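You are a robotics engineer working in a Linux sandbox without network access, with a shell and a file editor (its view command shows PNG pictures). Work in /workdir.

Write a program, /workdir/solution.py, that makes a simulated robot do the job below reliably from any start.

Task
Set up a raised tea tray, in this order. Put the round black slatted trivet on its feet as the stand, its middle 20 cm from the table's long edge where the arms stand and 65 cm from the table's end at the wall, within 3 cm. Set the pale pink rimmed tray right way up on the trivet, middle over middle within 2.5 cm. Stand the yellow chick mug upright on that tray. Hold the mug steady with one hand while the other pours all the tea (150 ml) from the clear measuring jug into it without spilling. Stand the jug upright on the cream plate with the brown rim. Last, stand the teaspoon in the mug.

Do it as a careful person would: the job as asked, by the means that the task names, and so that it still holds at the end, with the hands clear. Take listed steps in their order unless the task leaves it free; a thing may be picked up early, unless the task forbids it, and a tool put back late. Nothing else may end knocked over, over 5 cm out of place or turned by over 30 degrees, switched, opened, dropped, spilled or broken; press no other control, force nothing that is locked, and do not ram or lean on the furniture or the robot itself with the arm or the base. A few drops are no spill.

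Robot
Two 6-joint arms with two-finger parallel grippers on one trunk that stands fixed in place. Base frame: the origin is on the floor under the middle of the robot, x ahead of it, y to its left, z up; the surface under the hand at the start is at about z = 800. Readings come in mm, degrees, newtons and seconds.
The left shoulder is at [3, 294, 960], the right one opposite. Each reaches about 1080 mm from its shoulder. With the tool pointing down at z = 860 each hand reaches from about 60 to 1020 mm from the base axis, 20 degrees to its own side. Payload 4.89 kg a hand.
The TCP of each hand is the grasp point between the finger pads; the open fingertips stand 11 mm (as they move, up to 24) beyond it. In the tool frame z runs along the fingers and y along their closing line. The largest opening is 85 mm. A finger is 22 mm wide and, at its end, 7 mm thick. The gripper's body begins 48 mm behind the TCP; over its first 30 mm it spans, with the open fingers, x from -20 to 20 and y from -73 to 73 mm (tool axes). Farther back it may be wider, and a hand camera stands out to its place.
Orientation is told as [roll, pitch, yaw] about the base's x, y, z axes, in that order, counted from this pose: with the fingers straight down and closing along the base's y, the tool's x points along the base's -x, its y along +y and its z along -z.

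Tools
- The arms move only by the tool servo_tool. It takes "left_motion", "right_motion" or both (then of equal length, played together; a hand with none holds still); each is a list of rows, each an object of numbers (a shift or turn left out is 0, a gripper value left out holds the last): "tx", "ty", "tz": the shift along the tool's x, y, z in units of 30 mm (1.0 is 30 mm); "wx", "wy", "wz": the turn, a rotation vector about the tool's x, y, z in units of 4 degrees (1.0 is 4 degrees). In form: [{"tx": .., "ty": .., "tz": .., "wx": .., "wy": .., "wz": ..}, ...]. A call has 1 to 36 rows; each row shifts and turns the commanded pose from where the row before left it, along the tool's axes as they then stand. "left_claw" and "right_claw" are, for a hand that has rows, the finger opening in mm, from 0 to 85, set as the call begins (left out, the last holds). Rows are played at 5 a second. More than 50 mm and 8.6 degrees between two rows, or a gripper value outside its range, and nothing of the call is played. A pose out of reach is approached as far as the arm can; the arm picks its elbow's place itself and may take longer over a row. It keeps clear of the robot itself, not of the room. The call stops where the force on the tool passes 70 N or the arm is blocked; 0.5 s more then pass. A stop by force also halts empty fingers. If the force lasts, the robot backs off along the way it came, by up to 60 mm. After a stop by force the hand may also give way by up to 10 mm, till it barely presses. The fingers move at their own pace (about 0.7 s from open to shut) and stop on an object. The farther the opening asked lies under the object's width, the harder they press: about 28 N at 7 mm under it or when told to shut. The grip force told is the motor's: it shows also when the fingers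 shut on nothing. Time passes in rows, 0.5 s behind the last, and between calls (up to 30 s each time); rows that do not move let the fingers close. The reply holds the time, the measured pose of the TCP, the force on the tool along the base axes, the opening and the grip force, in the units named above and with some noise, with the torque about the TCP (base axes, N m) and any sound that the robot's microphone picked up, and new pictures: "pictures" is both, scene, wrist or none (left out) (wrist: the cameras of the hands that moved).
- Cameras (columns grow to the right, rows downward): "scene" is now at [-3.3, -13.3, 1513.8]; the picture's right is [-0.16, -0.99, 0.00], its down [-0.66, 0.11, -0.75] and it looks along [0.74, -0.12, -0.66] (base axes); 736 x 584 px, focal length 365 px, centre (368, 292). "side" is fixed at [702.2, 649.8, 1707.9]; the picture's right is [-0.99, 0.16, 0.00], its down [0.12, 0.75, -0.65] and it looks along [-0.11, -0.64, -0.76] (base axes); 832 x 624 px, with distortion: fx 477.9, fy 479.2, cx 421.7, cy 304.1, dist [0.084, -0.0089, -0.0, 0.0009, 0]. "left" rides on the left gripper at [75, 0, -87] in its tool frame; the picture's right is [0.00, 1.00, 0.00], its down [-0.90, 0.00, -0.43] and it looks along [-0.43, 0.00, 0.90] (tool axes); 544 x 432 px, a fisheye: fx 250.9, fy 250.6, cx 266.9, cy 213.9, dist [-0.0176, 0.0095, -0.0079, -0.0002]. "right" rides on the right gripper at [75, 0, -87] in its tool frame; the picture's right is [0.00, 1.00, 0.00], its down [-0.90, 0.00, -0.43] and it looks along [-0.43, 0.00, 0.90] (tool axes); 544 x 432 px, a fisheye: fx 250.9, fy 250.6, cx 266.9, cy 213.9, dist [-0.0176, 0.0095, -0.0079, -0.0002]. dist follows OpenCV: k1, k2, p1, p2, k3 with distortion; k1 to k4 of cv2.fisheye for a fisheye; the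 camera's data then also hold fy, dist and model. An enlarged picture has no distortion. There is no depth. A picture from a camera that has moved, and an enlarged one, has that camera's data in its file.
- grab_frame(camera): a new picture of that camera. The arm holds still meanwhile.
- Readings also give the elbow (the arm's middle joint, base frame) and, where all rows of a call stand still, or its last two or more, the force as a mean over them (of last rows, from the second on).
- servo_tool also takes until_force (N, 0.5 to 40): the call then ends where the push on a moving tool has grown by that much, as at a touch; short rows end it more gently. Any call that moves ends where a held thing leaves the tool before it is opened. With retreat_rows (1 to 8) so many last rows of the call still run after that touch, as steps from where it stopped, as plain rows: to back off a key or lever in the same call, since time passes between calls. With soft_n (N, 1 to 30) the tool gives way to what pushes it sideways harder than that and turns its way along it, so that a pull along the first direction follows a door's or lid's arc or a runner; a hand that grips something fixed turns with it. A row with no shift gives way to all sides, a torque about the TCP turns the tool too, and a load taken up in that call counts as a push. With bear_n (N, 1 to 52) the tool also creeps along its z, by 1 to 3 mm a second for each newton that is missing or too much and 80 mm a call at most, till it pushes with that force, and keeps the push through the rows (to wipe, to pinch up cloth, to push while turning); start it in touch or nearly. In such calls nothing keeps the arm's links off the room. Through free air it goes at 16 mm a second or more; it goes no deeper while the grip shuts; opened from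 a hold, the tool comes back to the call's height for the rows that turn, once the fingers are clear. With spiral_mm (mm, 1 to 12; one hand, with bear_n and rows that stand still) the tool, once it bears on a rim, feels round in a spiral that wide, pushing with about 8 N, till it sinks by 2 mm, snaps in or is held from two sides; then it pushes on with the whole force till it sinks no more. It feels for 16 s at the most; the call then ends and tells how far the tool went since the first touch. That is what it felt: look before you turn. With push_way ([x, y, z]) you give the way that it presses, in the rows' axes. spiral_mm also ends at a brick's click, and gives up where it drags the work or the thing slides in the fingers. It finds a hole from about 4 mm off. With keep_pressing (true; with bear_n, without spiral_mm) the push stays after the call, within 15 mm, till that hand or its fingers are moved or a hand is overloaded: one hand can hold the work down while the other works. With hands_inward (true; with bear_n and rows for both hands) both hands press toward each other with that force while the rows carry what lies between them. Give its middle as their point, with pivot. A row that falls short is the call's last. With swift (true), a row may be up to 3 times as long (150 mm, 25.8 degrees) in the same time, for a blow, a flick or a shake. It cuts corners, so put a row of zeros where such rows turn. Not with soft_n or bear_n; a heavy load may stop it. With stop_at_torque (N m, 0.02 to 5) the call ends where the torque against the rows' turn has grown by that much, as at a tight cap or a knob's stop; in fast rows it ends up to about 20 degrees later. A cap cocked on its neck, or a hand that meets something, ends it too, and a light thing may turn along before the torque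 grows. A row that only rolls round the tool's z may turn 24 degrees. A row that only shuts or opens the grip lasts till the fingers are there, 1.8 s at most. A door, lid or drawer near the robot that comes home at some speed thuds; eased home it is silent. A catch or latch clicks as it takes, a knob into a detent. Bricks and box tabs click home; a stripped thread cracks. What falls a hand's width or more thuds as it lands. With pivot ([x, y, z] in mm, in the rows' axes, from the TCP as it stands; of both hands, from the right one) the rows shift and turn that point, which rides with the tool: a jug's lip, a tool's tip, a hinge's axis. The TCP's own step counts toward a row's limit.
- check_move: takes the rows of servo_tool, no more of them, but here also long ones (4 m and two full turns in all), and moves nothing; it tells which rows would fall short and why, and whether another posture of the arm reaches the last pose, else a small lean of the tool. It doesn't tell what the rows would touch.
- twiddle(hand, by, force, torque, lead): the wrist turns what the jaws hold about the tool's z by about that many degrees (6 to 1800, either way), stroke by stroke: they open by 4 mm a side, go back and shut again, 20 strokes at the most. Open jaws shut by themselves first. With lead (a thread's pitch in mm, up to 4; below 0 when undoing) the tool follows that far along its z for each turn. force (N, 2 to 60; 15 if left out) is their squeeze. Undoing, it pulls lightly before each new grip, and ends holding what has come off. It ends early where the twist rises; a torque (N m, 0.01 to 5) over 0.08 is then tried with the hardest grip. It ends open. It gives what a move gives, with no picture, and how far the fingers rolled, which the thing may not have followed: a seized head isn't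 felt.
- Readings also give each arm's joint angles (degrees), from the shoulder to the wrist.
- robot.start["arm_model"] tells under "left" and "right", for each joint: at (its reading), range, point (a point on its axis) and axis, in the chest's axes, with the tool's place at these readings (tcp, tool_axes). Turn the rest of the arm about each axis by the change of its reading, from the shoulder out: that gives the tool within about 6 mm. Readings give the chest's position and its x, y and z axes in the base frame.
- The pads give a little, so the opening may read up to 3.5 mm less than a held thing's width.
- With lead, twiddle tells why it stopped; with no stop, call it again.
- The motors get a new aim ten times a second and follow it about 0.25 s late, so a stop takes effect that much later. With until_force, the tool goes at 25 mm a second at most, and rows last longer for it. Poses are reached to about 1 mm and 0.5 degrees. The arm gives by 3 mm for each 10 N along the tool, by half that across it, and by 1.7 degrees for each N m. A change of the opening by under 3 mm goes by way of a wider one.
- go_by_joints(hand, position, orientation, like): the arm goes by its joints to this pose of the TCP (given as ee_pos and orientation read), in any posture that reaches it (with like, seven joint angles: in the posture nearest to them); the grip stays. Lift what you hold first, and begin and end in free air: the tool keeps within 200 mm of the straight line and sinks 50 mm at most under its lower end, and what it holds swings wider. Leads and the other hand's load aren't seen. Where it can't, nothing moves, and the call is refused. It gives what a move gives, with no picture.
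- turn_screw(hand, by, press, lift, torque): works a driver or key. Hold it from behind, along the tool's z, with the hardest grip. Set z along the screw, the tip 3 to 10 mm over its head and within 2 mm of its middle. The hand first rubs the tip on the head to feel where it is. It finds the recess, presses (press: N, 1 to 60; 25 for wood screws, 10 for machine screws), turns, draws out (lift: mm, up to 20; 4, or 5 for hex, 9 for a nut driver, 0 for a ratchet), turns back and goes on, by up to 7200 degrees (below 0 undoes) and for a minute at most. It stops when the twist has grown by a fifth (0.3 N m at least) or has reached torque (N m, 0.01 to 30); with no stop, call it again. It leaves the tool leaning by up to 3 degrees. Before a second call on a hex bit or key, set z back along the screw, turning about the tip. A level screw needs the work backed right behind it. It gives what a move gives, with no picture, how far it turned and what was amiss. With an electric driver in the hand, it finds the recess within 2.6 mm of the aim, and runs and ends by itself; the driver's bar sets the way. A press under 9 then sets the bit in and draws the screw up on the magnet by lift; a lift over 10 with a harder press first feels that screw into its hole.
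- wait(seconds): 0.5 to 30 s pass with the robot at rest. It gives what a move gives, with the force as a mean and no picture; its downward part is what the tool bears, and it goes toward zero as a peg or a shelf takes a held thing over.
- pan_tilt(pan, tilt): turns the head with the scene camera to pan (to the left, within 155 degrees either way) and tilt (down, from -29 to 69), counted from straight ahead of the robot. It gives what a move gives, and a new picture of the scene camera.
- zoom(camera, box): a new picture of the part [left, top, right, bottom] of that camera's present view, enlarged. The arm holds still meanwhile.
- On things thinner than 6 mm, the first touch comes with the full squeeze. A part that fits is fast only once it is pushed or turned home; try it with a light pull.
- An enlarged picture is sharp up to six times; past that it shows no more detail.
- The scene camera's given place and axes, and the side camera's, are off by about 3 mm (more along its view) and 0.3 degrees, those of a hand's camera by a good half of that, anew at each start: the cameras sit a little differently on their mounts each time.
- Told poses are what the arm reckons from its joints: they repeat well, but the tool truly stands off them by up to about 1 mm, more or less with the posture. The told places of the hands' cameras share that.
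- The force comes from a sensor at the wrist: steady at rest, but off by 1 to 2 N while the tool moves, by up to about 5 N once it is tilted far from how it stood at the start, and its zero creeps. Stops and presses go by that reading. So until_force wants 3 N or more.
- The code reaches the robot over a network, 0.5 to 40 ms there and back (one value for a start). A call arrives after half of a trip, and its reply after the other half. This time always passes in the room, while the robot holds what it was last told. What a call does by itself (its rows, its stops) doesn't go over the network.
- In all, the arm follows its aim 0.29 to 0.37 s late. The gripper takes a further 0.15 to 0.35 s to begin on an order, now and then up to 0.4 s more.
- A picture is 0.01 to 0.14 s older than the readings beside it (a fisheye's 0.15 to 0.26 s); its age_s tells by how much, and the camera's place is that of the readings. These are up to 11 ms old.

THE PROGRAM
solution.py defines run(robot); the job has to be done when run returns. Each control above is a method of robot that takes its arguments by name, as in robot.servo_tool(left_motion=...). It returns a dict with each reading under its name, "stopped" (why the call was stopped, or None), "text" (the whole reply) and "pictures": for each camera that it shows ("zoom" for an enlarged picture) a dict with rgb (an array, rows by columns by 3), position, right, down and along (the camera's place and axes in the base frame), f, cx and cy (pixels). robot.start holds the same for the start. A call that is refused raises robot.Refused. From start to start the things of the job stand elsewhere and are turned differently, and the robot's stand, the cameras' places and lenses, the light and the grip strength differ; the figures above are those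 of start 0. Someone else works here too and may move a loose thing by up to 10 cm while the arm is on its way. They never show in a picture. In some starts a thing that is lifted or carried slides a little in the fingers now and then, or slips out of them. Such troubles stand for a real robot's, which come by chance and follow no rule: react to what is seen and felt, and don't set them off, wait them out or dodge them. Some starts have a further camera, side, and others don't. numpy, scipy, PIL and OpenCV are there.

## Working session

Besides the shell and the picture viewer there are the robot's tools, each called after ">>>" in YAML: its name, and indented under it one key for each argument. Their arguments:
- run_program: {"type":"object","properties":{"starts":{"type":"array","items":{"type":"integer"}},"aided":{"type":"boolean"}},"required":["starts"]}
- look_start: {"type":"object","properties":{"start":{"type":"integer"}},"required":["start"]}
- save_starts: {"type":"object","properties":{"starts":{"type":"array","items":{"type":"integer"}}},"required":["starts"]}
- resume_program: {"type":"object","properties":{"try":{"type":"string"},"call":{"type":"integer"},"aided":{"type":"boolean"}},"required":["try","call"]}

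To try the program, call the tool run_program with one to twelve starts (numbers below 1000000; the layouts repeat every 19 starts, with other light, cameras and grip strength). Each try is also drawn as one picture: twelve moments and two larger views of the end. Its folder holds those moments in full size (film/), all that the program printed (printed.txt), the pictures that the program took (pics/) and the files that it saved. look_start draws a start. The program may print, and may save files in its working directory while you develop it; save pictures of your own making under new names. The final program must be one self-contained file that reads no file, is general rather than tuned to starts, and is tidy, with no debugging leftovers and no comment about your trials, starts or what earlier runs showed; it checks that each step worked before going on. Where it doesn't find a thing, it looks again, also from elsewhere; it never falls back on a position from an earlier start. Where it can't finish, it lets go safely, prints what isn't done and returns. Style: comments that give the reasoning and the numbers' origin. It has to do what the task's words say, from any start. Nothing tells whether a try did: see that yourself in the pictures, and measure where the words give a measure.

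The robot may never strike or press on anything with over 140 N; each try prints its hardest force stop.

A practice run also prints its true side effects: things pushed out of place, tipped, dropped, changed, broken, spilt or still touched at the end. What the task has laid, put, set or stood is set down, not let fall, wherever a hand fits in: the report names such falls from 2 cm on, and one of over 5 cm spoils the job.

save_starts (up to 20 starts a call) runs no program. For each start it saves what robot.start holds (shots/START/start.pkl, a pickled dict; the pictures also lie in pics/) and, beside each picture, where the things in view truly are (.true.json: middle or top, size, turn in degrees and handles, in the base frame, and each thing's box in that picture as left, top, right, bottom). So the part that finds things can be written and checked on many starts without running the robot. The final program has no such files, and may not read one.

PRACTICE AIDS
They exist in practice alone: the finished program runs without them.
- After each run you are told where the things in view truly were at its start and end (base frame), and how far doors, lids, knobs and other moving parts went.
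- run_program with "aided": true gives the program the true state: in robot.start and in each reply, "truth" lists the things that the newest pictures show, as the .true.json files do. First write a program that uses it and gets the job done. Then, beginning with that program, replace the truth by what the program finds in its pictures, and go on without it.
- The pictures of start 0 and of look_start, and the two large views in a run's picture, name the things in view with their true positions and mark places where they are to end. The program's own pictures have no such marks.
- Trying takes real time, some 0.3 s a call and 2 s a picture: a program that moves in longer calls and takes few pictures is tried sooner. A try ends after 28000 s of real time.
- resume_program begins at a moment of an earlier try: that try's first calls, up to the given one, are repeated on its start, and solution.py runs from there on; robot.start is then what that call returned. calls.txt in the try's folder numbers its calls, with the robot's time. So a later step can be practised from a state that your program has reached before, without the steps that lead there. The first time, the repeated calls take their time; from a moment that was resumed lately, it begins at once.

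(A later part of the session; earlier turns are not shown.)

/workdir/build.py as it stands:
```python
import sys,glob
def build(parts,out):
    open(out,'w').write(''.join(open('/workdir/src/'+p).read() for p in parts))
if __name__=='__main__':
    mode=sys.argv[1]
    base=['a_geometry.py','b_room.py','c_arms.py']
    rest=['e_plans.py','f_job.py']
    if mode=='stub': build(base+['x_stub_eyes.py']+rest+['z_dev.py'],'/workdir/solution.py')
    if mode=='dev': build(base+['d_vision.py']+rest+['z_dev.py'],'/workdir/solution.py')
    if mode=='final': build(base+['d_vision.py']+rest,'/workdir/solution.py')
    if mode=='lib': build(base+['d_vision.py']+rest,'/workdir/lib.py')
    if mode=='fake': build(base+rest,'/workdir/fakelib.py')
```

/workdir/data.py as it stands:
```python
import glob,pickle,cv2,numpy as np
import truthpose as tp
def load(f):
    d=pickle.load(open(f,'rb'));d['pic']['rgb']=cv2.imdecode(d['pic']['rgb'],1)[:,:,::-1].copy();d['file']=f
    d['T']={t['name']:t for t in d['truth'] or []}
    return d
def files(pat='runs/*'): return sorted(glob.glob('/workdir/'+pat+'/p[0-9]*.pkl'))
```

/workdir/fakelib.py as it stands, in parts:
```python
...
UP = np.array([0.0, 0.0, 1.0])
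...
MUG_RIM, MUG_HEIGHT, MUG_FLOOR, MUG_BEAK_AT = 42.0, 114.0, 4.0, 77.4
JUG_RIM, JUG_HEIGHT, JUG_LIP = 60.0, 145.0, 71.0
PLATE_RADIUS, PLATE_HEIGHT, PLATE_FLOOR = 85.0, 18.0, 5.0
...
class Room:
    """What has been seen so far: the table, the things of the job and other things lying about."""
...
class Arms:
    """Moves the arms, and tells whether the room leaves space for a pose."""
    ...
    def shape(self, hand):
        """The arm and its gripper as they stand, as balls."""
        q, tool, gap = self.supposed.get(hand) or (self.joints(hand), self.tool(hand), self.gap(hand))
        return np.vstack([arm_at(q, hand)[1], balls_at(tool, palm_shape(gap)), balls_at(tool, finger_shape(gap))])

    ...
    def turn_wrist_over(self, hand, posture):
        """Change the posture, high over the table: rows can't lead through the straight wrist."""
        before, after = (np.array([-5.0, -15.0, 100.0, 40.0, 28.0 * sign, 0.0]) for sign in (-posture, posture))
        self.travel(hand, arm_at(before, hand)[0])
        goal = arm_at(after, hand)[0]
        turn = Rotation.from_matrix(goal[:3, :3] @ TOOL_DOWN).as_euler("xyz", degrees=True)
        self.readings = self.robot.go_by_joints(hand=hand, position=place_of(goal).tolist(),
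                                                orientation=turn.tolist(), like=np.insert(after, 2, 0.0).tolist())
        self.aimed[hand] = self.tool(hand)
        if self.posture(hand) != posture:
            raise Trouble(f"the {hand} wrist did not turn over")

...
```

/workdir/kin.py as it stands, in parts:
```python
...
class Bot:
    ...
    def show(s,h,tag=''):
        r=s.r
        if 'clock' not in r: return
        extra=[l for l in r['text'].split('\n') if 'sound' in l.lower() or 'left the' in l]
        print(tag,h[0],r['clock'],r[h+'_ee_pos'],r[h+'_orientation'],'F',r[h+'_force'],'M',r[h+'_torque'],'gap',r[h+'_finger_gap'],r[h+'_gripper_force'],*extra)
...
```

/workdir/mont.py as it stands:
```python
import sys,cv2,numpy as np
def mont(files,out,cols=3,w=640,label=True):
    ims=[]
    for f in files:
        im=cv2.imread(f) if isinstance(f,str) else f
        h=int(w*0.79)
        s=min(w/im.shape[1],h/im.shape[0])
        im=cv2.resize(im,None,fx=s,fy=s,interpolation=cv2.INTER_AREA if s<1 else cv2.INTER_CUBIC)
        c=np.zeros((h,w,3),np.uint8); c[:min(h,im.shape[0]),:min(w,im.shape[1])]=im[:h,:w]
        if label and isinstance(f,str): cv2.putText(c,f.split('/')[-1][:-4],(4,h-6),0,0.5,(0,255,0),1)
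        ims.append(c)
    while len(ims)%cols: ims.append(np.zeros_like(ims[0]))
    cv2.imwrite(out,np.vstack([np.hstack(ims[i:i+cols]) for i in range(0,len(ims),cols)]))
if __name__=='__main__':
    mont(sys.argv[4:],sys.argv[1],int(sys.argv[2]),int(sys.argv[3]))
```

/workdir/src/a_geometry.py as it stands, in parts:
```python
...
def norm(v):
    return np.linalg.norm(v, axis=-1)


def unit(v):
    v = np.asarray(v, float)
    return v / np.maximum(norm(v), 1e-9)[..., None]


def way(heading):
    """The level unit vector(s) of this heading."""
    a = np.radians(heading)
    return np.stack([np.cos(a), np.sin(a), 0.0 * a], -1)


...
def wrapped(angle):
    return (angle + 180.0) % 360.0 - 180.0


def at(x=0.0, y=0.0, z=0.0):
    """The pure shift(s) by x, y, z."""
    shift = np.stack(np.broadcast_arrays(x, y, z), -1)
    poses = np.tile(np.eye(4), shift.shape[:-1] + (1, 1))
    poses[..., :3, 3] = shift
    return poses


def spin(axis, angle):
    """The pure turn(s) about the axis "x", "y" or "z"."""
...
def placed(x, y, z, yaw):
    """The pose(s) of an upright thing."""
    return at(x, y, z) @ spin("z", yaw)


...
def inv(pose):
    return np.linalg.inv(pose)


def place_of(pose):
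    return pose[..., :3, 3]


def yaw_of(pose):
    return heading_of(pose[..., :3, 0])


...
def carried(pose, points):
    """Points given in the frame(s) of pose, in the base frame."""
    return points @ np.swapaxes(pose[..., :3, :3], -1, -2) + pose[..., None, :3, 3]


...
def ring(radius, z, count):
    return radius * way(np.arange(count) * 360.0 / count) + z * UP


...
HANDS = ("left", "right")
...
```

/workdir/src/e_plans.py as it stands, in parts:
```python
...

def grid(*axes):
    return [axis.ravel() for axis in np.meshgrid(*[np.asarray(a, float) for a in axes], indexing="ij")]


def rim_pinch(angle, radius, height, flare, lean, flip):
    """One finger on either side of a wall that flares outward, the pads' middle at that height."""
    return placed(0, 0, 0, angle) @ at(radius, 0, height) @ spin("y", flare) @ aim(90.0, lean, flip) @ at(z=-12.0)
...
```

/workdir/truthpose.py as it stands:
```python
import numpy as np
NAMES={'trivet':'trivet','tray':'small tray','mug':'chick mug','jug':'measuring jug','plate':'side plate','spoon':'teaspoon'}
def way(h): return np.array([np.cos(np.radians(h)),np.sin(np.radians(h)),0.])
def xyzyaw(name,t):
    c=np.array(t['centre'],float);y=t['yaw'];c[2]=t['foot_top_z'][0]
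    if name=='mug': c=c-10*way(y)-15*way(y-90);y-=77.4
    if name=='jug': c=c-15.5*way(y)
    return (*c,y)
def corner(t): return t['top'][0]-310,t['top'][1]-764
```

View /workdir/view/a.png

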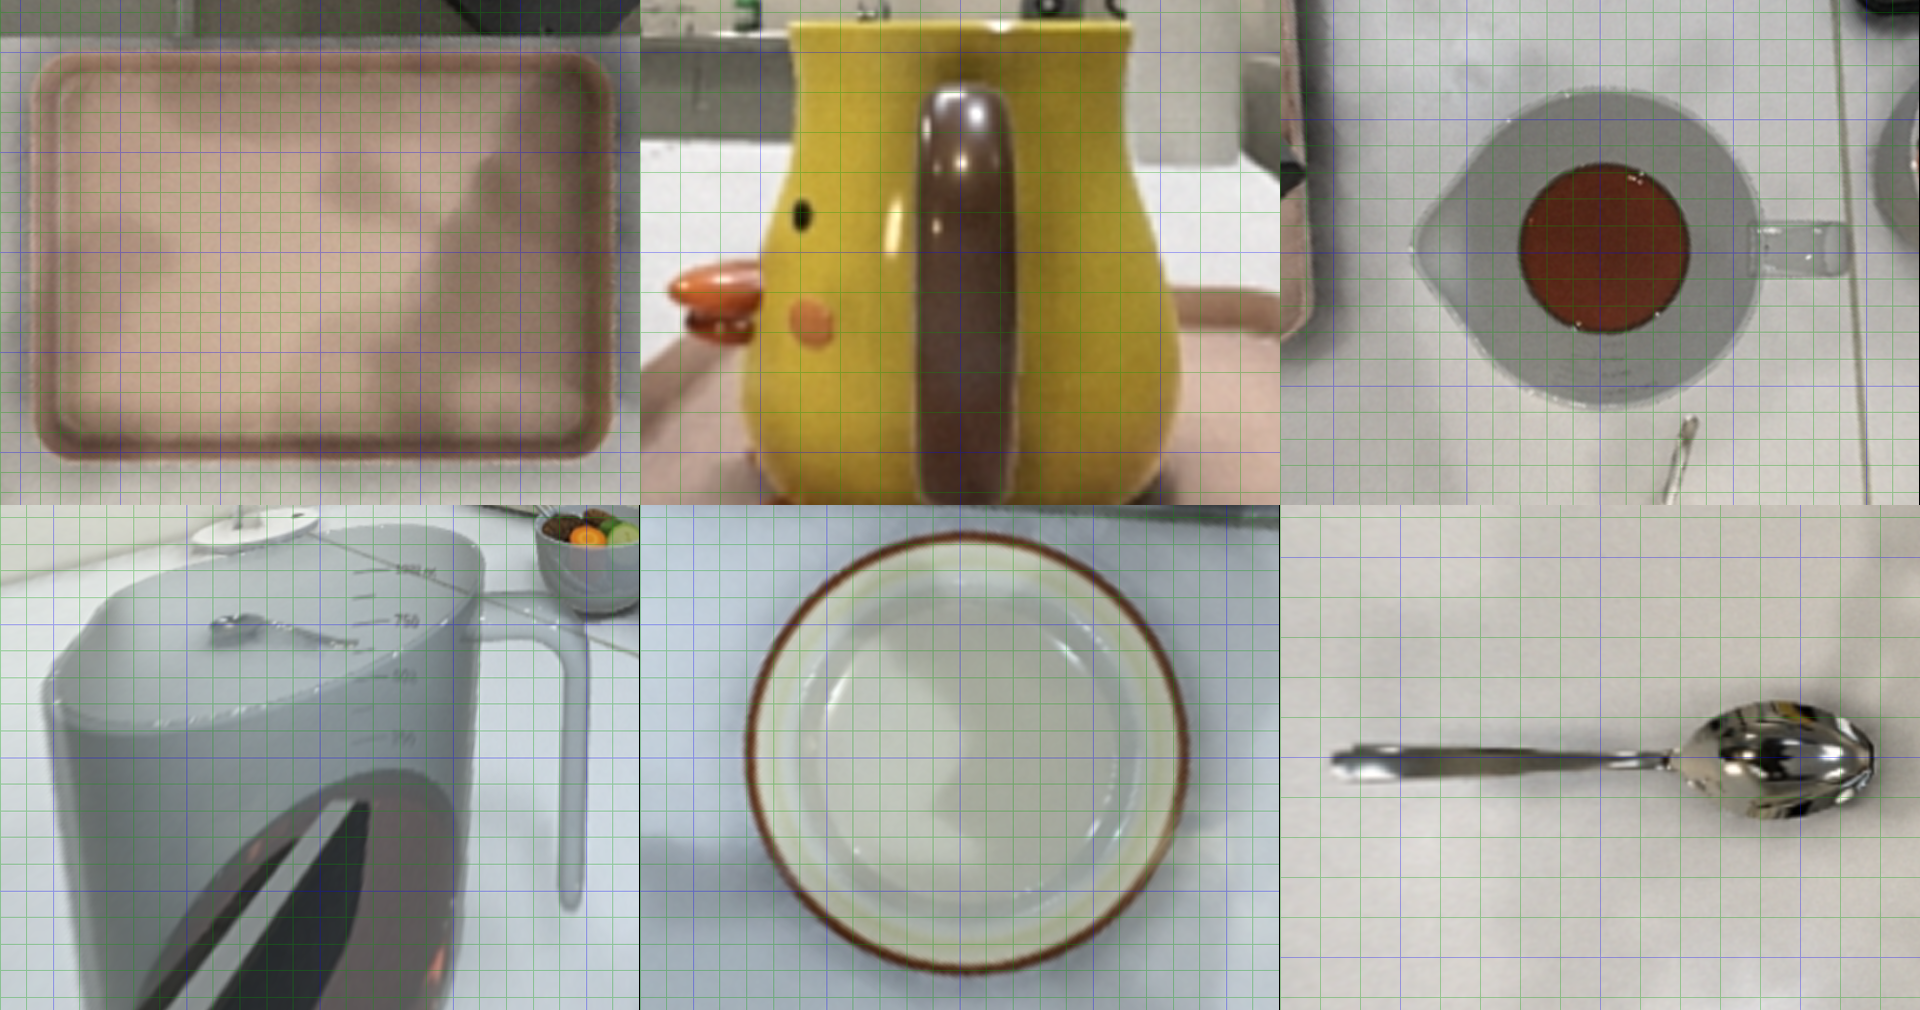

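```bash
cd /workdir; cat > src/d_vision.py <<'E'


# ------------------------------------------------------------------------------------ seeing

# A tint is a set of weights on the logarithms of red, green and blue. Only its difference between
# neighbouring spots is used, so a camera's gain and colour cast drop out. The scales make the
# step at a thing's edge several units, and that of grain or a soft shadow less than one.
DARK = np.array([-1.0, -1.0, -1.0]) * 2.5
RED = np.array([1.0, -1.0, 0.0]) * 25.0
YELLOW = np.array([0.5, 0.5, -1.0]) * 8.0

# A thing is known by the outlines of its convex parts: the points that span a part, the tint of
# which it has more than what is behind it, how far in from its edge it has that, and its say.
Part = namedtuple("Part", "points tint depth weight")
# It is first sought as a blob of a tint: that blob's place in the thing's frame and its radius.
# The search for its outline then starts with steps of so many mm and degrees (0: it is round).
Looks = namedtuple("Looks", "parts tint blob radius step turn")


def lathe(*profile):
    """The points of a round body from its (radius, height) profile."""
    return np.concatenate([ring(radius, z, 48) for radius, z in profile])


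def slab(half_length, half_width, corner, z):
    """The points of a level rectangle with rounded corners."""
    points = ring(corner, z, 32) @ spin("z", 5.6)[:3, :3]
    return points + np.sign(points) * [half_length - corner, half_width - corner, 0.0]


def bar(half_width, *corners):
    """The points of a shape in the thing's x, z plane, that wide to either side of it."""
    return np.array([(x, y, z) for x, z in corners for y in (-half_width, half_width)], float)


JUG_PARTS = [
    Part(np.vstack([lathe((50.5, 0), (JUG_RIM, JUG_HEIGHT)), [(-JUG_LIP, 0, JUG_HEIGHT)]]), 1.5 * DARK, 20, 3),
    Part(bar(10.8, (60, 128), (60, 138), (92, 138), (100, 130)), 2.5 * DARK, 1.0, 1),
    Part(bar(10.8, (90.5, 32), (101, 32), (90.5, 125), (101, 125)), 2.5 * DARK, 1.0, 1)]
TEA = Part(lathe((48.5, 3), (49.5, 23)), 0.4 * RED, 20, 2)
LOOKS = {
    "trivet": Looks([Part(lathe((90, 10), (90, 18)), DARK, 4, 1)], DARK, (0, 0, 14), 90, 5, 0),
    "tray": Looks([Part(np.vstack([slab(145, 102.5, 22, 20), slab(139, 96.5, 18, 0)]), RED, 20, 1)],
                  RED, (0, 0, 10), 120, 10, 6),
    "mug": Looks([Part(lathe((41, 0), (51, 14), (54.5, 28), (52, 48), (42, 114)), YELLOW, 20, 3),
                  Part(bar(8.5, (48, 24), (66, 26), (83, 45), (87, 68), (82, 90), (68, 100), (46, 98)),
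                       0.7 * DARK + 0.2 * RED, 3, 2),
                  Part(carried(spin("z", MUG_BEAK_AT), np.vstack([bar(11, (54, 38), (54, 57)),
                                                                 bar(5, (71, 46), (71, 54))])), 0.3 * RED, 5, 0.7)],
                 YELLOW, (0, 0, 55), 55, 6, 10),
    "jug": Looks(JUG_PARTS + [TEA], RED, (0, 0, 15), 50, 5, 5),
    "empty jug": Looks(JUG_PARTS, DARK, (0, 0, 60), 55, 5, 5),
    "plate": Looks([Part(lathe((PLATE_RADIUS, 16)), RED + DARK, 1.5, 1)], YELLOW, (0, 0, 10), 85, 5, 0),
    "spoon": Looks([Part(ring(1.0, 8, 24) * [23.5, 14.5, 1.0] + [46.5, 0, 0], DARK, 3, 1),
                    Part(np.vstack([bar(4.5, (-68, 3), (-45, 8)), bar(2.0, (20, 9))]), DARK, 2, 1.5)],
                   DARK, (46.5, 0, 5), 18, 3, 3),
}


def outline(points, eye, count=48):
    """Spots along the outline of a convex body as the eye sees it, and the outward way at each."""
    rays = unit(points - eye)
    sight = unit(rays.mean(0))
    across = np.linalg.svd(sight[None])[2][1:]
    hull = cv2.convexHull(np.float32(1e3 * rays @ across.T / (rays @ sight)[:, None]), returnPoints=False).ravel()
    corners, ends = points[hull], points[np.roll(hull, -1)]
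    lengths = norm(rays[np.roll(hull, -1)] - rays[hull]) + 1e-9
    index = np.interp((np.arange(count) + 0.5) / count * lengths.sum(), np.r_[0.0, np.cumsum(lengths)],
                      np.arange(len(hull) + 1))
    leg = index.astype(int)
    spots = corners[leg] + (index - leg)[:, None] * (ends - corners)[leg]
    outward = unit(np.cross((ends - corners)[leg], spots - eye))
    return spots, outward * np.sign((outward * (spots - points.mean(0))).sum())


class Picture:
    """One camera's picture, without what the robot's own arms hide."""

    def __init__(self, camera, blockers):
        self.camera, self.eye = camera, np.asarray(camera["position"], float)
        self.axes = np.array([camera["right"], camera["down"], camera["along"]], float)
        self.fisheye = camera.get("model") == "fisheye"
        # The 12 grey levels added keep the grain of black things from counting as contrast.
        self.logs = np.log(np.float32(camera["rgb"]) + 12.0)
        rows, columns = self.logs.shape[:2]
        u, v = np.meshgrid(np.arange(2, columns, 4) - camera["cx"], np.arange(2, rows, 4) - camera["cy"])
        off = np.hypot(u, v) / camera["f"]
        angle = off if self.fisheye else np.arctan(off)
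        rays = np.dstack([np.sin(angle)[..., None] * unit(np.dstack([u, v])), np.cos(angle)]) @ self.axes
        toward = blockers[:, :3] - self.eye
        cosines = np.sqrt(np.maximum(1.0 - ((blockers[:, 3] + 2.0) / norm(toward)) ** 2, 0.0))
        hidden = (rays @ unit(toward).T > np.where(cosines > 0.5, cosines, 2.0)).any(-1)
        hidden |= self.fisheye & (angle > 1.05)  # the dark surround of the lens
        self.hidden = cv2.resize(np.uint8(hidden), (columns, rows), interpolation=cv2.INTER_NEAREST) > 0

    def pixels(self, points):
        c = self.camera
        x, y, z = np.moveaxis(np.float32(points - self.eye) @ np.float32(self.axes.T), -1, 0)
        if self.fisheye:
            off = np.hypot(x, y) + 1e-6
            angle = np.arctan2(off, z)
            scale = angle * np.polyval(np.float32([*c["dist"][::-1], 1.0]), angle * angle) / off
        else:
            scale = 1.0 / np.maximum(z, 1e-3)
        return np.float32(c["cx"] + c["f"] * scale * x), np.float32(c["cy"] + c.get("fy", c["f"]) * scale * y)

    def pixel_size(self, point):
        """How many mm a pixel covers at that point."""
        return norm(point - self.eye) / self.camera["f"]

    def sample(self, points, tint, blur):
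        """The tint at these points of the room, blurred by so many mm; NaN where they don't show."""
        sigma = blur / self.pixel_size(points.reshape(-1, 3).mean(0))
        image = cv2.GaussianBlur(self.logs @ np.float32(tint), (0, 0), float(np.clip(sigma, 0.5, 12.0)))
        image[self.hidden] = np.nan
        u, v = self.pixels(points.reshape(-1, points.shape[-2], 3))
        return cv2.remap(image, u, v, cv2.INTER_LINEAR, borderValue=np.nan).reshape(points.shape[:-1])

    def match(self, parts, poses, shifts, span):
        """How well the outlines fit, from -1 to 1, for each pose with each shift.

        The tint is compared span mm inside and outside each spot of an outline.
        """
        total = 0.0
        for part in parts:
            spots, outward = np.swapaxes([outline(carried(pose, part.points), self.eye) for pose in poses], 0, 1)
            pairs = np.stack([spots - min(span, part.depth) * outward, spots + span * outward])
            inside, outside = self.sample(pairs[:, :, None] + shifts[:, None], part.tint, 0.4 * span)
            step = inside - outside
            total = total + part.weight * np.nan_to_num(step / (1.0 + np.abs(step)), nan=UNSEEN).mean(-1)
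        return total / sum(part.weight for part in parts)

    def fit(self, looks, pose, plane, reach, swing):
        """The score and the pose of the best fit within reach mm and swing degrees of a pose.

        The thing may slide in the x, y plane of the pose called plane, and turn about its z axis.
        """
        step, turn = looks.step, looks.turn
        finest = max(1.5 * self.pixel_size(place_of(plane)), 1.5)
        while step > 0.2:
            angles = turn * np.arange(-(swing // turn), swing // turn + 1) if turn else np.zeros(1)
            offsets = step * np.arange(-(reach // step), reach // step + 1)
            shifts = np.column_stack(grid(offsets, offsets)) @ plane[:3, :2].T
            poses = plane @ spin("z", angles) @ inv(plane) @ pose
            scores = self.match(looks.parts, poses, shifts, max(step, finest))
            i, j = np.unravel_index(scores.argmax(), scores.shape)
            pose, plane = at(*shifts[j]) @ poses[i], at(*shifts[j]) @ plane
            reach, swing, step, turn = 1.5 * step, 1.5 * turn, step / 2.0, turn / 2.0
        return scores.max(), pose

    def blobs(self, looks, spots):
        """The places of the most marked blobs of the thing's tint among a grid of level spots."""
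        pitch = norm(spots[0, 1] - spots[0, 0])
        plan = self.sample(spots, looks.tint, pitch / 2.0)
        seen = np.float32(np.isfinite(plan))
        core, around = (cv2.GaussianBlur(np.nan_to_num(plan), (0, 0), size * looks.radius / pitch)
                        / (cv2.GaussianBlur(seen, (0, 0), size * looks.radius / pitch) + 1e-6) for size in (0.5, 1.0))
        marked = (core - around) * seen
        peaks = (marked > 0) & (marked == cv2.dilate(marked, np.ones((7, 7), np.uint8)))
        return spots[peaks][np.argsort(-marked[peaks])]


UNSEEN = 0.15
E
python - <<'E'
import re
s=open('/workdir/src/e_plans.py').read()
g='''def grid(*axes):
    return [axis.ravel() for axis in np.meshgrid(*[np.asarray(a, float) for a in axes], indexing="ij")]


'''
s=s.replace(g,'');open('/workdir/src/e_plans.py','w').write(s)
a=open('/workdir/src/a_geometry.py').read()
a=a.replace('def way(heading):','''def grid(*axes):
    """All combinations of the values given for each axis."""
    return [np.ravel(axis) for axis in np.meshgrid(*[np.asarray(a, float) for a in axes], indexing="ij")]


def way(heading):''');open('/workdir/src/a_geometry.py','w').write(a)
E
python build.py lib
cat > ev.py <<'E'
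import os;os.environ['OMP_NUM_THREADS']='1';os.environ['OPENBLAS_NUM_THREADS']='1'
import data,sys,time,truthpose as tp
from lib import *
cv2.setNumThreads(1)
class R: pass
def picture(d):
    r=R();r.start=d['readings'];A=Arms(r,Room())
    return Picture(d['pic'],np.vstack([A.shape(h) for h in HANDS]))
def truth(d,name):
    t=d['T'].get(tp.NAMES[name]);return None if t is None else placed(*tp.xyzyaw(name,t))
def draw(P,looks,pose,im=None,col=(0,255,0),k=2):
    if im is None:
        im=P.camera['rgb'][:,:,::-1].copy();im[P.hidden]=im[P.hidden]//2+np.uint8([90,0,0]);im=cv2.resize(im,None,fx=k,fy=k,interpolation=cv2.INTER_CUBIC)
    for part in looks.parts:
        u,v=P.pixels(outline(carried(pose,part.points),P.eye)[0])
        for a,b in zip(u,v): cv2.circle(im,(int((a+.5)*k),int((b+.5)*k)),2,col,-1)
    return im
def err(name,pose,T):
    e=wrapped(yaw_of(pose)-yaw_of(T))
    if name=='tray': e=(e+90)%180-90
    if name in('trivet','plate'): e=0
    return norm((place_of(pose)-place_of(T))[:2]),e
E
cat > t8.py <<'E'
from ev import *
from mont import mont
ims=[]
for f in data.files('runs/014_start1'):
    d=data.load(f)
    if not d['note']: continue
    name=d['note'][0];T=truth(d,name);P=picture(d);L=LOOKS['empty jug' if name=='jug' and d['where'].startswith('jug') else name]
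    t=time.time();sc,pose=P.fit(L,T,T@at(*L.blob),4*L.step,180 if d['note'][1]=='inspect' else 15)
    print(f[-14:],d['note'][:2],'%.2f'%sc,np.round(err(name,pose,T),1),'%.2fs'%(time.time()-t))
    ims.append(draw(P,L,pose))
mont([ims[i] for i in (1,4,7,10,11,14,15,16,19)],'view/a.png',3,640)
E
python t8.py
```

```text
/p008_left.pkl ('trivet', 'inspect') 0.85 [2.6 0. ] 0.02s
/p010_left.pkl ('trivet', 'close') 0.50 [10.4  0. ] 0.02s
/p017_left.pkl ('trivet', 'inspect') 0.87 [2.8 0. ] 0.01s
p019_right.pkl ('tray', 'inspect') 0.76 [1.4 0. ] 0.09s
/p022_left.pkl ('tray', 'close') 0.63 [ 2.  -0.6] 0.04s
p032_right.pkl ('tray', 'inspect') 0.75 [ 2.8 -0.2] 0.09s
p034_right.pkl ('mug', 'inspect') 0.59 [1.2 0.6] 0.17s
p037_right.pkl ('mug', 'close') 0.42 [2.4 5.6] 0.08s
p047_right.pkl ('mug', 'inspect') 0.58 [2.3 0. ] 0.15s
/p049_left.pkl ('plate', 'inspect') 0.91 [2.9 0. ] 0.01s
p051_right.pkl ('jug', 'inspect') 0.67 [ 2.4 -0.6] 0.35s
p055_right.pkl ('jug', 'close') 0.43 [3.  0.6] 0.11s
/p065_left.pkl ('plate', 'inspect') 0.92 [3.1 0. ] 0.01s
/p067_left.pkl ('jug', 'inspect') 0.55 [3.1 1.2] 0.29s
p071_right.pkl ('mug', 'close') 0.57 [12.4 -1.2] 0.07s
/p079_left.pkl ('jug', 'close') 0.44 [ 1.8 -2.2] 0.08s
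/p099_left.pkl ('jug', 'inspect') 0.31 [ 10.3 -89.1] 0.21s
p102_right.pkl ('mug', 'inspect') 0.60 [2.7 0.6] 0.14s
p104_right.pkl ('spoon', 'inspect') 0.70 [2.5 0.4] 0.24s
p106_right.pkl ('spoon', 'close') 0.68 [ 0.7 -1.1] 0.04s
p118_right.pkl ('mug', 'inspect') 0.59 [2.7 0. ] 0.14s
p120_right.pkl ('spoon', 'inspect') 0.65 [1.  0.8] 0.22s
p122_right.pkl ('spoon', 'close') 0.66 [6.  0.4] 0.04s
```

View /workdir/view/a.png

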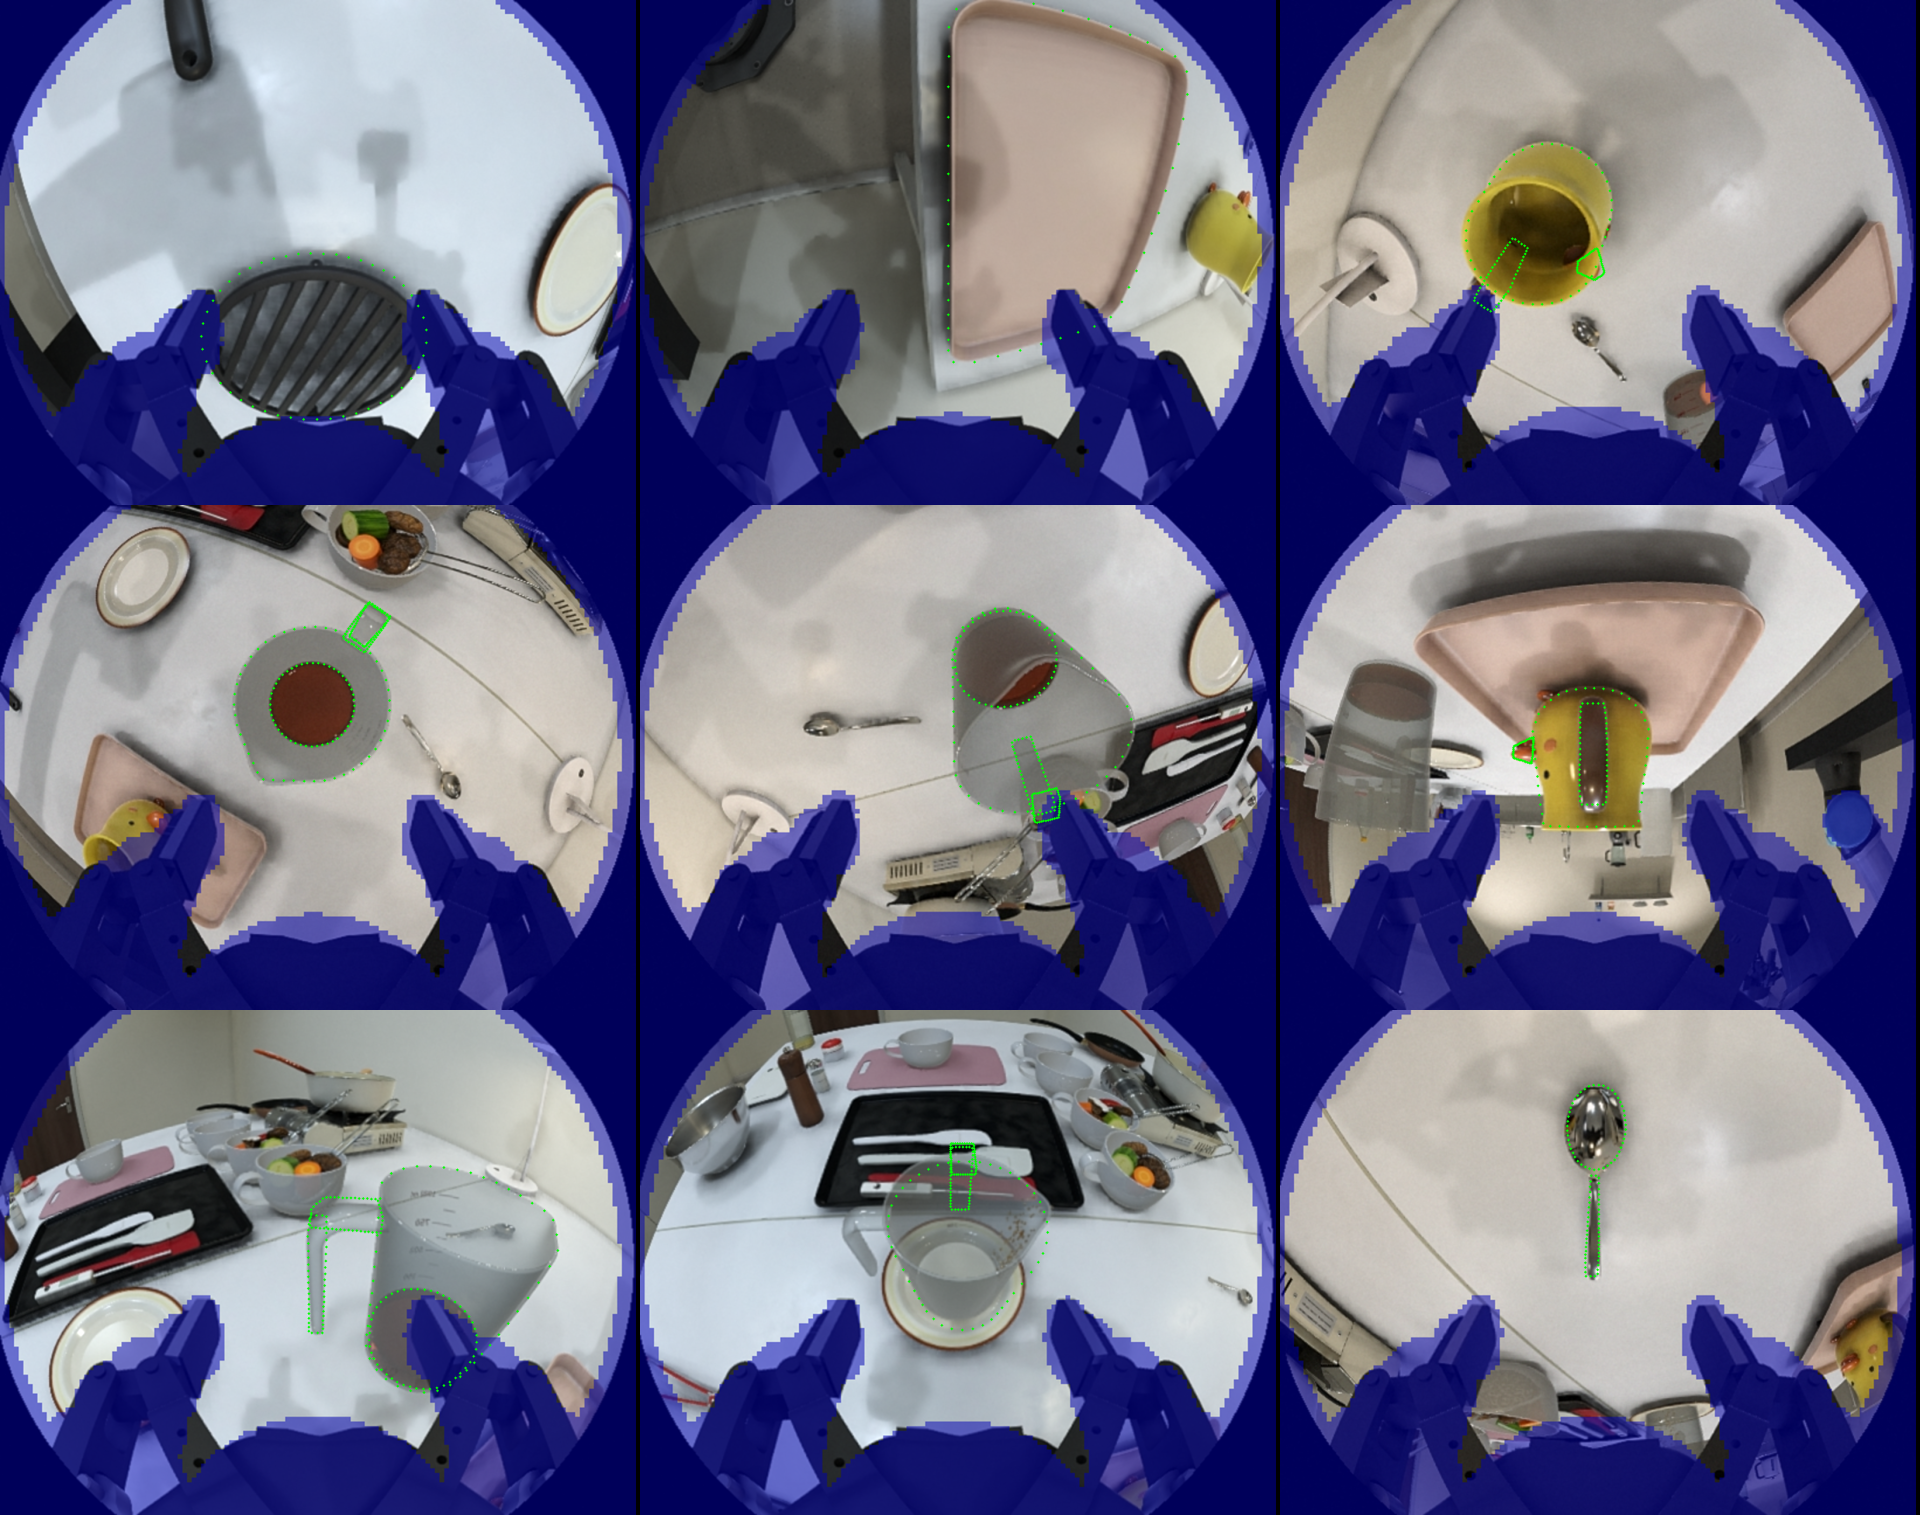

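```bash
cd /workdir; grep -n "small tray" runs/014_start12/log.txt | head -4; python - <<'E'
s=open('/workdir/src/d_vision.py').read()
s=s.replace('''        hidden |= self.fisheye & (angle > 1.05)  # the dark surround of the lens
''','''        hidden |= self.fisheye & ((angle > 1.05) | (v > 0.53 * camera["f"]))  # the lens's rim, the palm
''')
s=s.replace('''    def sample(self, points, tint, blur):''','''    def sample(self, points, tint, blur, clear=False):''')
s=s.replace('''        image[self.hidden] = np.nan
''','''        image[self.hidden | (clear & self.black)] = np.nan
''')
s=s.replace('''part.tint, 0.4 * span)''','''part.tint, 0.4 * span, part.clear)''')
s=s.replace('''Part = namedtuple("Part", "points tint depth weight")''','''Part = namedtuple("Part", "points tint depth weight clear", defaults=[False])''')
s=s.replace('1.5 * DARK, 20, 3)','1.5 * DARK, 20, 3, True)').replace('2.5 * DARK, 1.0, 1)','2.5 * DARK, 1.0, 1, True)')
s=s.replace('''        rows, columns = self.logs.shape[:2]
''','''        # A clear thing darkens the table behind it, but tells nothing in front of what is black.
        light = self.logs.mean(-1)
        self.black = light < np.percentile(light, 80) - 1.0
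        rows, columns = self.logs.shape[:2]
''')
open('/workdir/src/d_vision.py','w').write(s)
E
python build.py lib
cat > t8.py <<'E'
from ev import *
from collections import defaultdict
res=defaultdict(list)
for f in data.files('runs/01[34]*'):
    d=data.load(f)
    if not d['note']: continue
    name=d['note'][0];T=truth(d,name)
    if T is None: continue
    key='empty jug' if name=='jug' and d['where'].startswith('jug') else name
    P=picture(d);L=LOOKS[key]
    sc,pose=P.fit(L,T,T@at(*L.blob),4*L.step,180 if d['note'][1]=='inspect' else 15)
    kind=d['note'][1]+('-side' if P.axes[2,2]>-0.6 else '')
    res[key,kind].append((sc,*err(name,pose,T),f[14:]))
for k in sorted(res):
    a=np.array([r[:3] for r in res[k]]);w=res[k][a[:,1].argmax()][3];w2=res[k][np.abs(a[:,2]).argmax()][3]
    print(k,len(a),'score min %.2f med %.2f | err med %.1f max %.1f | yaw med %.1f max %.1f'%(a[:,0].min(),np.median(a[:,0]),np.median(a[:,1]),a[:,1].max(),np.median(np.abs(a[:,2])),np.abs(a[:,2]).max()),w,w2)
E
python t8.py
```

```text
3:        small tray ([712.0, -259.0, 810.0], 90.0, 0, [800.0, 820.0])
33:        small tray ([760.0, -332.0, 810.0], 91.0, 0, [800.0, 820.0])
47:        small tray ([761.0, -332.0, 810.0], 91.0, 0, [800.0, 820.0])
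49:        small tray ([631.0, 21.0, 834.0], 90.0, 4, [817.0, 851.0])
('empty jug', 'inspect') 10 score min 0.29 med 0.44 | err med 2.0 max 7.8 | yaw med 1.2 max 96.9 013_start5/p083_left.pkl 014_start1/p099_left.pkl
('jug', 'close') 15 score min 0.35 med 0.42 | err med 2.5 max 4.4 | yaw med 0.9 max 2.5 013_start0/p077_left.pkl 013_start0/p077_left.pkl
('jug', 'close-side') 3 score min 0.30 med 0.33 | err med 2.8 max 2.9 | yaw med 0.6 max 12.8 014_start4/p090_left.pkl 014_start3/p079_left.pkl
('jug', 'inspect') 18 score min 0.53 med 0.61 | err med 1.8 max 3.8 | yaw med 0.5 max 30.0 014_start4/p063_right.pkl 014_start9/p050_right.pkl
('mug', 'close') 9 score min 0.41 med 0.52 | err med 2.6 max 4.2 | yaw med 0.6 max 5.6 014_start6/p037_right.pkl 014_start1/p037_right.pkl
('mug', 'close-side') 12 score min 0.50 med 0.58 | err med 10.3 max 12.8 | yaw med 1.2 max 3.1 014_start6/p072_right.pkl 014_start16/p037_right.pkl
('mug', 'inspect') 36 score min 0.52 med 0.58 | err med 2.3 max 5.7 | yaw med 0.6 max 2.5 014_start3/p034_right.pkl 013_start0/p033_right.pkl
('plate', 'inspect') 18 score min 0.82 med 0.87 | err med 2.3 max 3.8 | yaw med 0.0 max 0.0 014_start4/p077_left.pkl 013_start0/p048_left.pkl
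('spoon', 'close') 9 score min 0.47 med 0.65 | err med 1.8 max 6.0 | yaw med 0.8 max 1.1 014_start1/p122_right.pkl 014_start1/p106_right.pkl
('spoon', 'close-side') 6 score min 0.42 med 0.58 | err med 8.3 max 9.8 | yaw med 0.4 max 0.8 014_start6/p108_right.pkl 013_start5/p090_right.pkl
('spoon', 'inspect') 15 score min 0.52 med 0.65 | err med 1.5 max 4.2 | yaw med 0.4 max 1.1 014_start3/p104_right.pkl 014_start4/p115_right.pkl
('tray', 'close') 11 score min 0.54 med 0.63 | err med 2.7 max 4.9 | yaw med 0.2 max 0.8 014_start9/p021_left.pkl 014_start12/p033_right.pkl
('tray', 'inspect') 21 score min 0.66 med 0.73 | err med 1.9 max 3.8 | yaw med 0.2 max 0.9 013_start0/p018_right.pkl 014_start6/p019_right.pkl
('trivet', 'close') 10 score min 0.38 med 0.47 | err med 2.3 max 2.9 | yaw med 0.0 max 0.0 013_start5/p010_left.pkl 013_start0/p010_left.pkl
('trivet', 'inspect') 20 score min 0.76 med 0.83 | err med 2.0 max 3.6 | yaw med 0.0 max 0.0 013_start5/p017_left.pkl 013_start0/p008_left.pkl
```

```bash
cd /workdir; cat > t9.py <<'E'
from ev import *
from mont import mont
ims=[]
for f,name in [('014_start6/p108_right','spoon'),('013_start5/p090_right','spoon'),('014_start9/p050_right','jug'),('014_start3/p079_left','jug'),('013_start5/p083_left','empty jug'),('014_start3/p034_right','mug')]:
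    d=data.load('runs/'+f+'.pkl');n=name.split()[-1];T=truth(d,n);P=picture(d);L=LOOKS[name]
    sc,pose=P.fit(L,T,T@at(*L.blob),4*L.step,180 if d['note'][1]=='inspect' else 15)
    u,v=P.pixels(place_of(T)+(0 if n=='spoon' else 80)*UP);k=4 if n=='spoon' else 2
    im=draw(P,L,pose,k=k);im=draw(P,L,T,im,(0,0,255),k=k)
    x=int(np.clip(u*k-320,0,im.shape[1]-640));y=int(np.clip(v*k-252,0,im.shape[0]-505))
    ims.append(im[y:y+505,x:x+640]);print(f,sc,np.round(place_of(inv(T)@pose),1))
mont(ims,'view/a.png',3,640)
E
python t9.py
```

```text
014_start6/p108_right 0.42381015 [-9.7 -0.7  0. ]
013_start5/p090_right 0.60094523 [-7.9 -0.5  0. ]
014_start9/p050_right 0.53443295 [-0.6 -3.1  0. ]
014_start3/p079_left 0.3328481 [ 0.3 -2.8  0. ]
013_start5/p083_left 0.39403987 [-3.8  6.9  0. ]
014_start3/p034_right 0.52088094 [ 2.2 -5.2  0. ]
```

View /workdir/view/a.png

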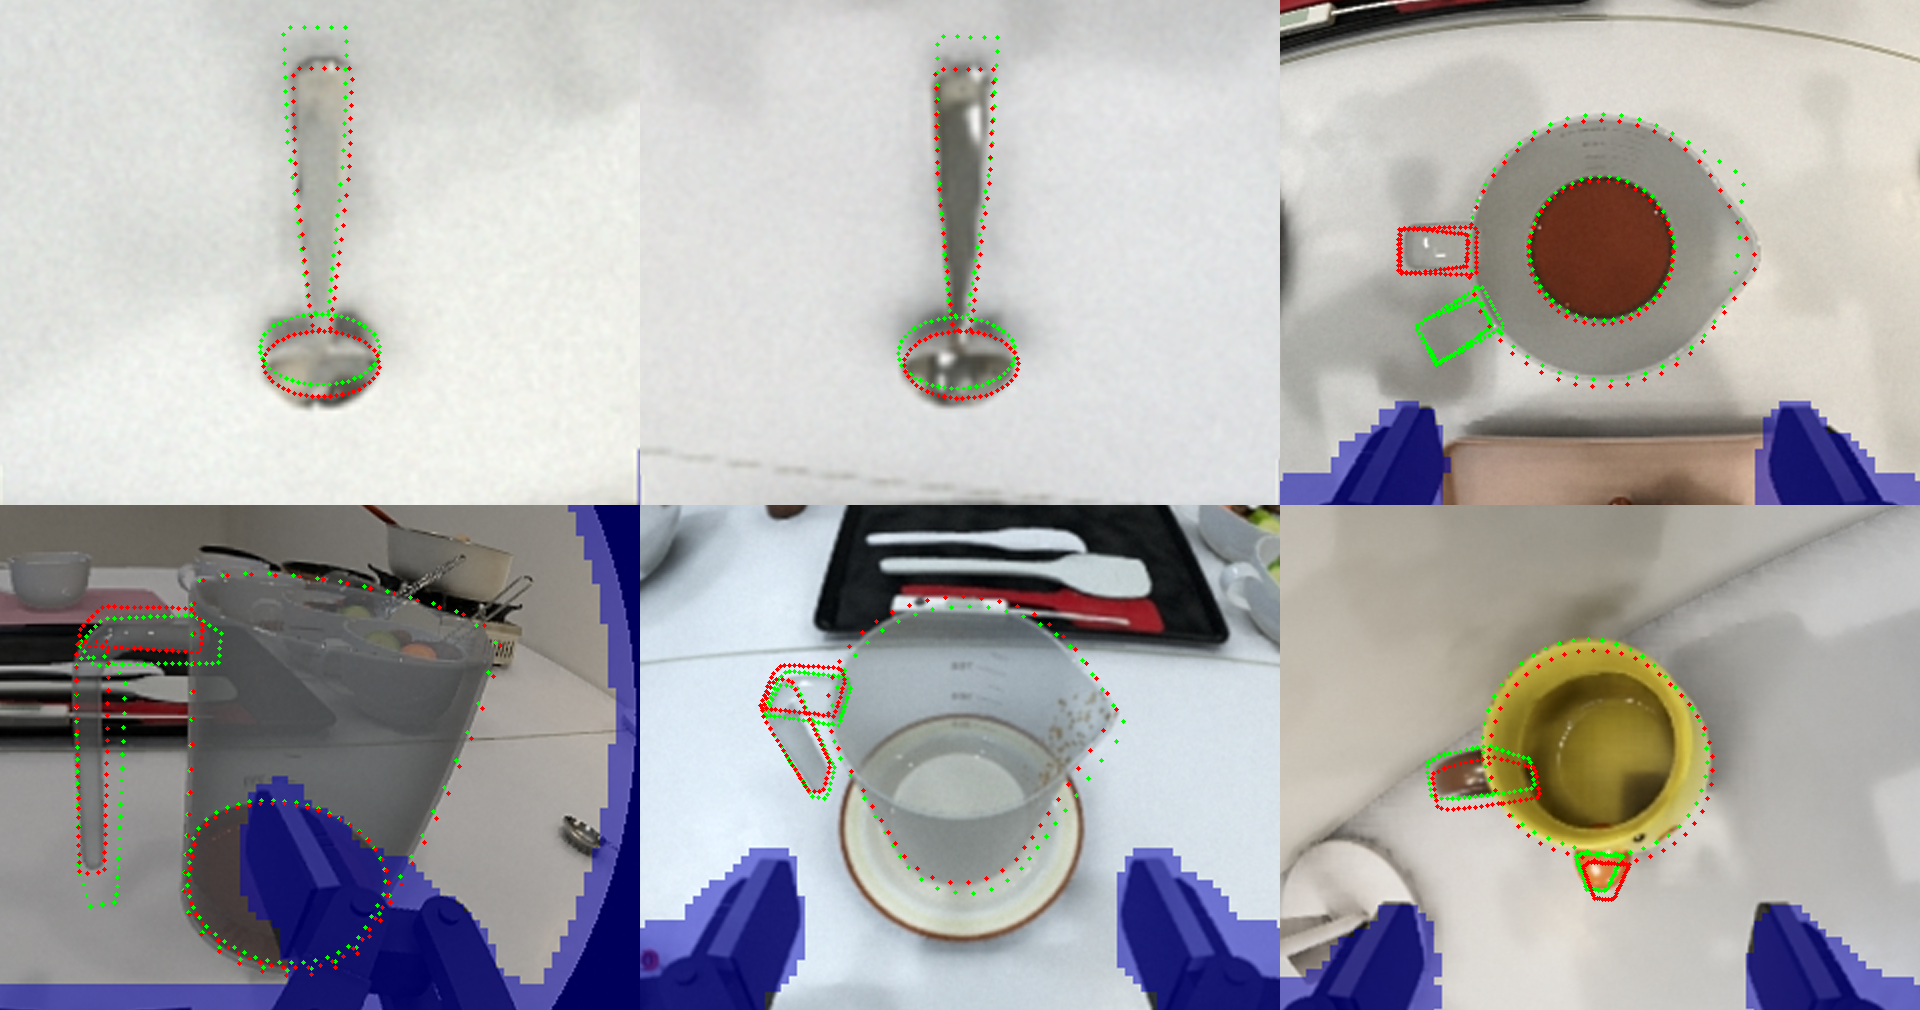

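```bash
cd /workdir; cat > t10.py <<'E'
from ev import *
from scipy.optimize import minimize
D={}
for f in data.files('runs/01[34]*'):
    d=data.load(f)
    if not d['note']: continue
    name=d['note'][0];T=truth(d,name)
    if T is None or d['where'].startswith('jug') or 'start6' in f: continue
    if name in sys.argv[1:]: D.setdefault(name,[]).append((picture(d),T,d['note'][1]))
def spoon(p):
    b=ring(1.0,0,24);top=b*[p[0],p[1],0]+[p[2],0,p[3]];top[:,2]+=p[4]*b[:,0]
    return [Part(np.vstack([top,b*[p[0]*.6,p[1]*.6,0]+[p[2],0,p[5]]]),DARK,3,1),Part(np.vstack([bar(p[6],(p[7],p[8]),(-45,p[9])),bar(p[10],(20,p[11]))]),DARK,2,1.5)]
def mug(p):
    return [Part(lathe((p[0],0),(p[1],14),(p[2],28),(p[3],48),(p[4],p[5])),YELLOW,20,3),
     Part(bar(p[6],(48,p[7]),(66,p[7]+2),(p[8]-4,45),(p[8],68),(p[8]-5,90),(68,p[9]),(46,p[9]-2)),0.7*DARK+0.2*RED,3,2)]
def jug(p):
    return [Part(np.vstack([lathe((p[0],0),(p[1],p[2])),[(-p[3],0,p[2])]]),1.5*DARK,20,3,True),Part(bar(p[4],(60,128),(60,138),(92,138),(p[5],130)),2.5*DARK,1.0,1,True),
    Part(bar(p[6],(p[7],32),(p[8],32),(p[7],125),(p[8],125)),2.5*DARK,1.0,1,True),Part(lathe((p[9],3),(p[10],p[11])),0.4*RED,20,2)]
M={'spoon':(spoon,[23.5,14.5,46.5,9,1,1.5,4.5,-68,3,8,2,10]),'mug':(mug,[41,51,54.5,52,42.5,114,8.5,24,87,100]),'jug':(jug,[50.5,60,145,71,10.8,100,10.8,90.5,101,48.5,49.5,23]),
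'trivet':(lambda p:[Part(lathe((p[0],p[1]),(p[2],p[3])),DARK,4,1)],[90,10,90,18]),'plate':(lambda p:[Part(lathe((p[0],16)),RED+DARK,p[1],1)],[85,1.5]),
'tray':(lambda p:[Part(np.vstack([slab(p[0],p[1],p[2],p[3]),slab(p[0]-p[4],p[1]-p[4],18,0)]),RED,20,1)],[145,102.5,22,20,6])}
o=np.arange(-3,3.1,1);sh=np.column_stack(grid(o,o,[0]))
for name in D:
    f,p=M[name];p=np.array(p,float);S=D[name][::max(1,len(D[name])//20)]
    def sc(p): return np.mean([P.match(f(p),T[None],sh,max(1.5*P.pixel_size(place_of(T)),1.5)).max() for P,T,_ in S])
    best=sc(p);print(name,best)
    for st in (2,1,1,.5):
        for i in range(len(p)):
            for s in (st,-st):
                q=p.copy();q[i]+=s;v=sc(q)
                if v>best+3e-4: best,p=v,q;break
    print(name,best,p,flush=True)
E
(python t10.py spoon mug trivet > o1.txt &  python t10.py jug plate tray > o2.txt; wait); cat o1.txt o2.txt
```

```text
trivet 0.7146045
trivet 0.7397831 [89.   8.5 90.  15.5]
mug 0.5966257
mug 0.63730025 [ 37.   51.   53.   50.   41.5 115.    8.   27.5  84.   97.5]
spoon 0.6182791
spoon 0.6351257 [ 22.5  14.5  46.5   7.    4.5  -0.5   4.5 -68.    6.    8.    1.    6.5]
tray 0.68851554
tray 0.7071628 [144.  101.5  25.   20.    6. ]
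plate 0.8773265
plate 0.88351285 [85.   3.5]
jug 0.5056046
jug 0.5429933 [ 51.5  58.5 145.   73.   10.8  97.   10.3  92.5 100.5  48.5  47.5  21. ]
```

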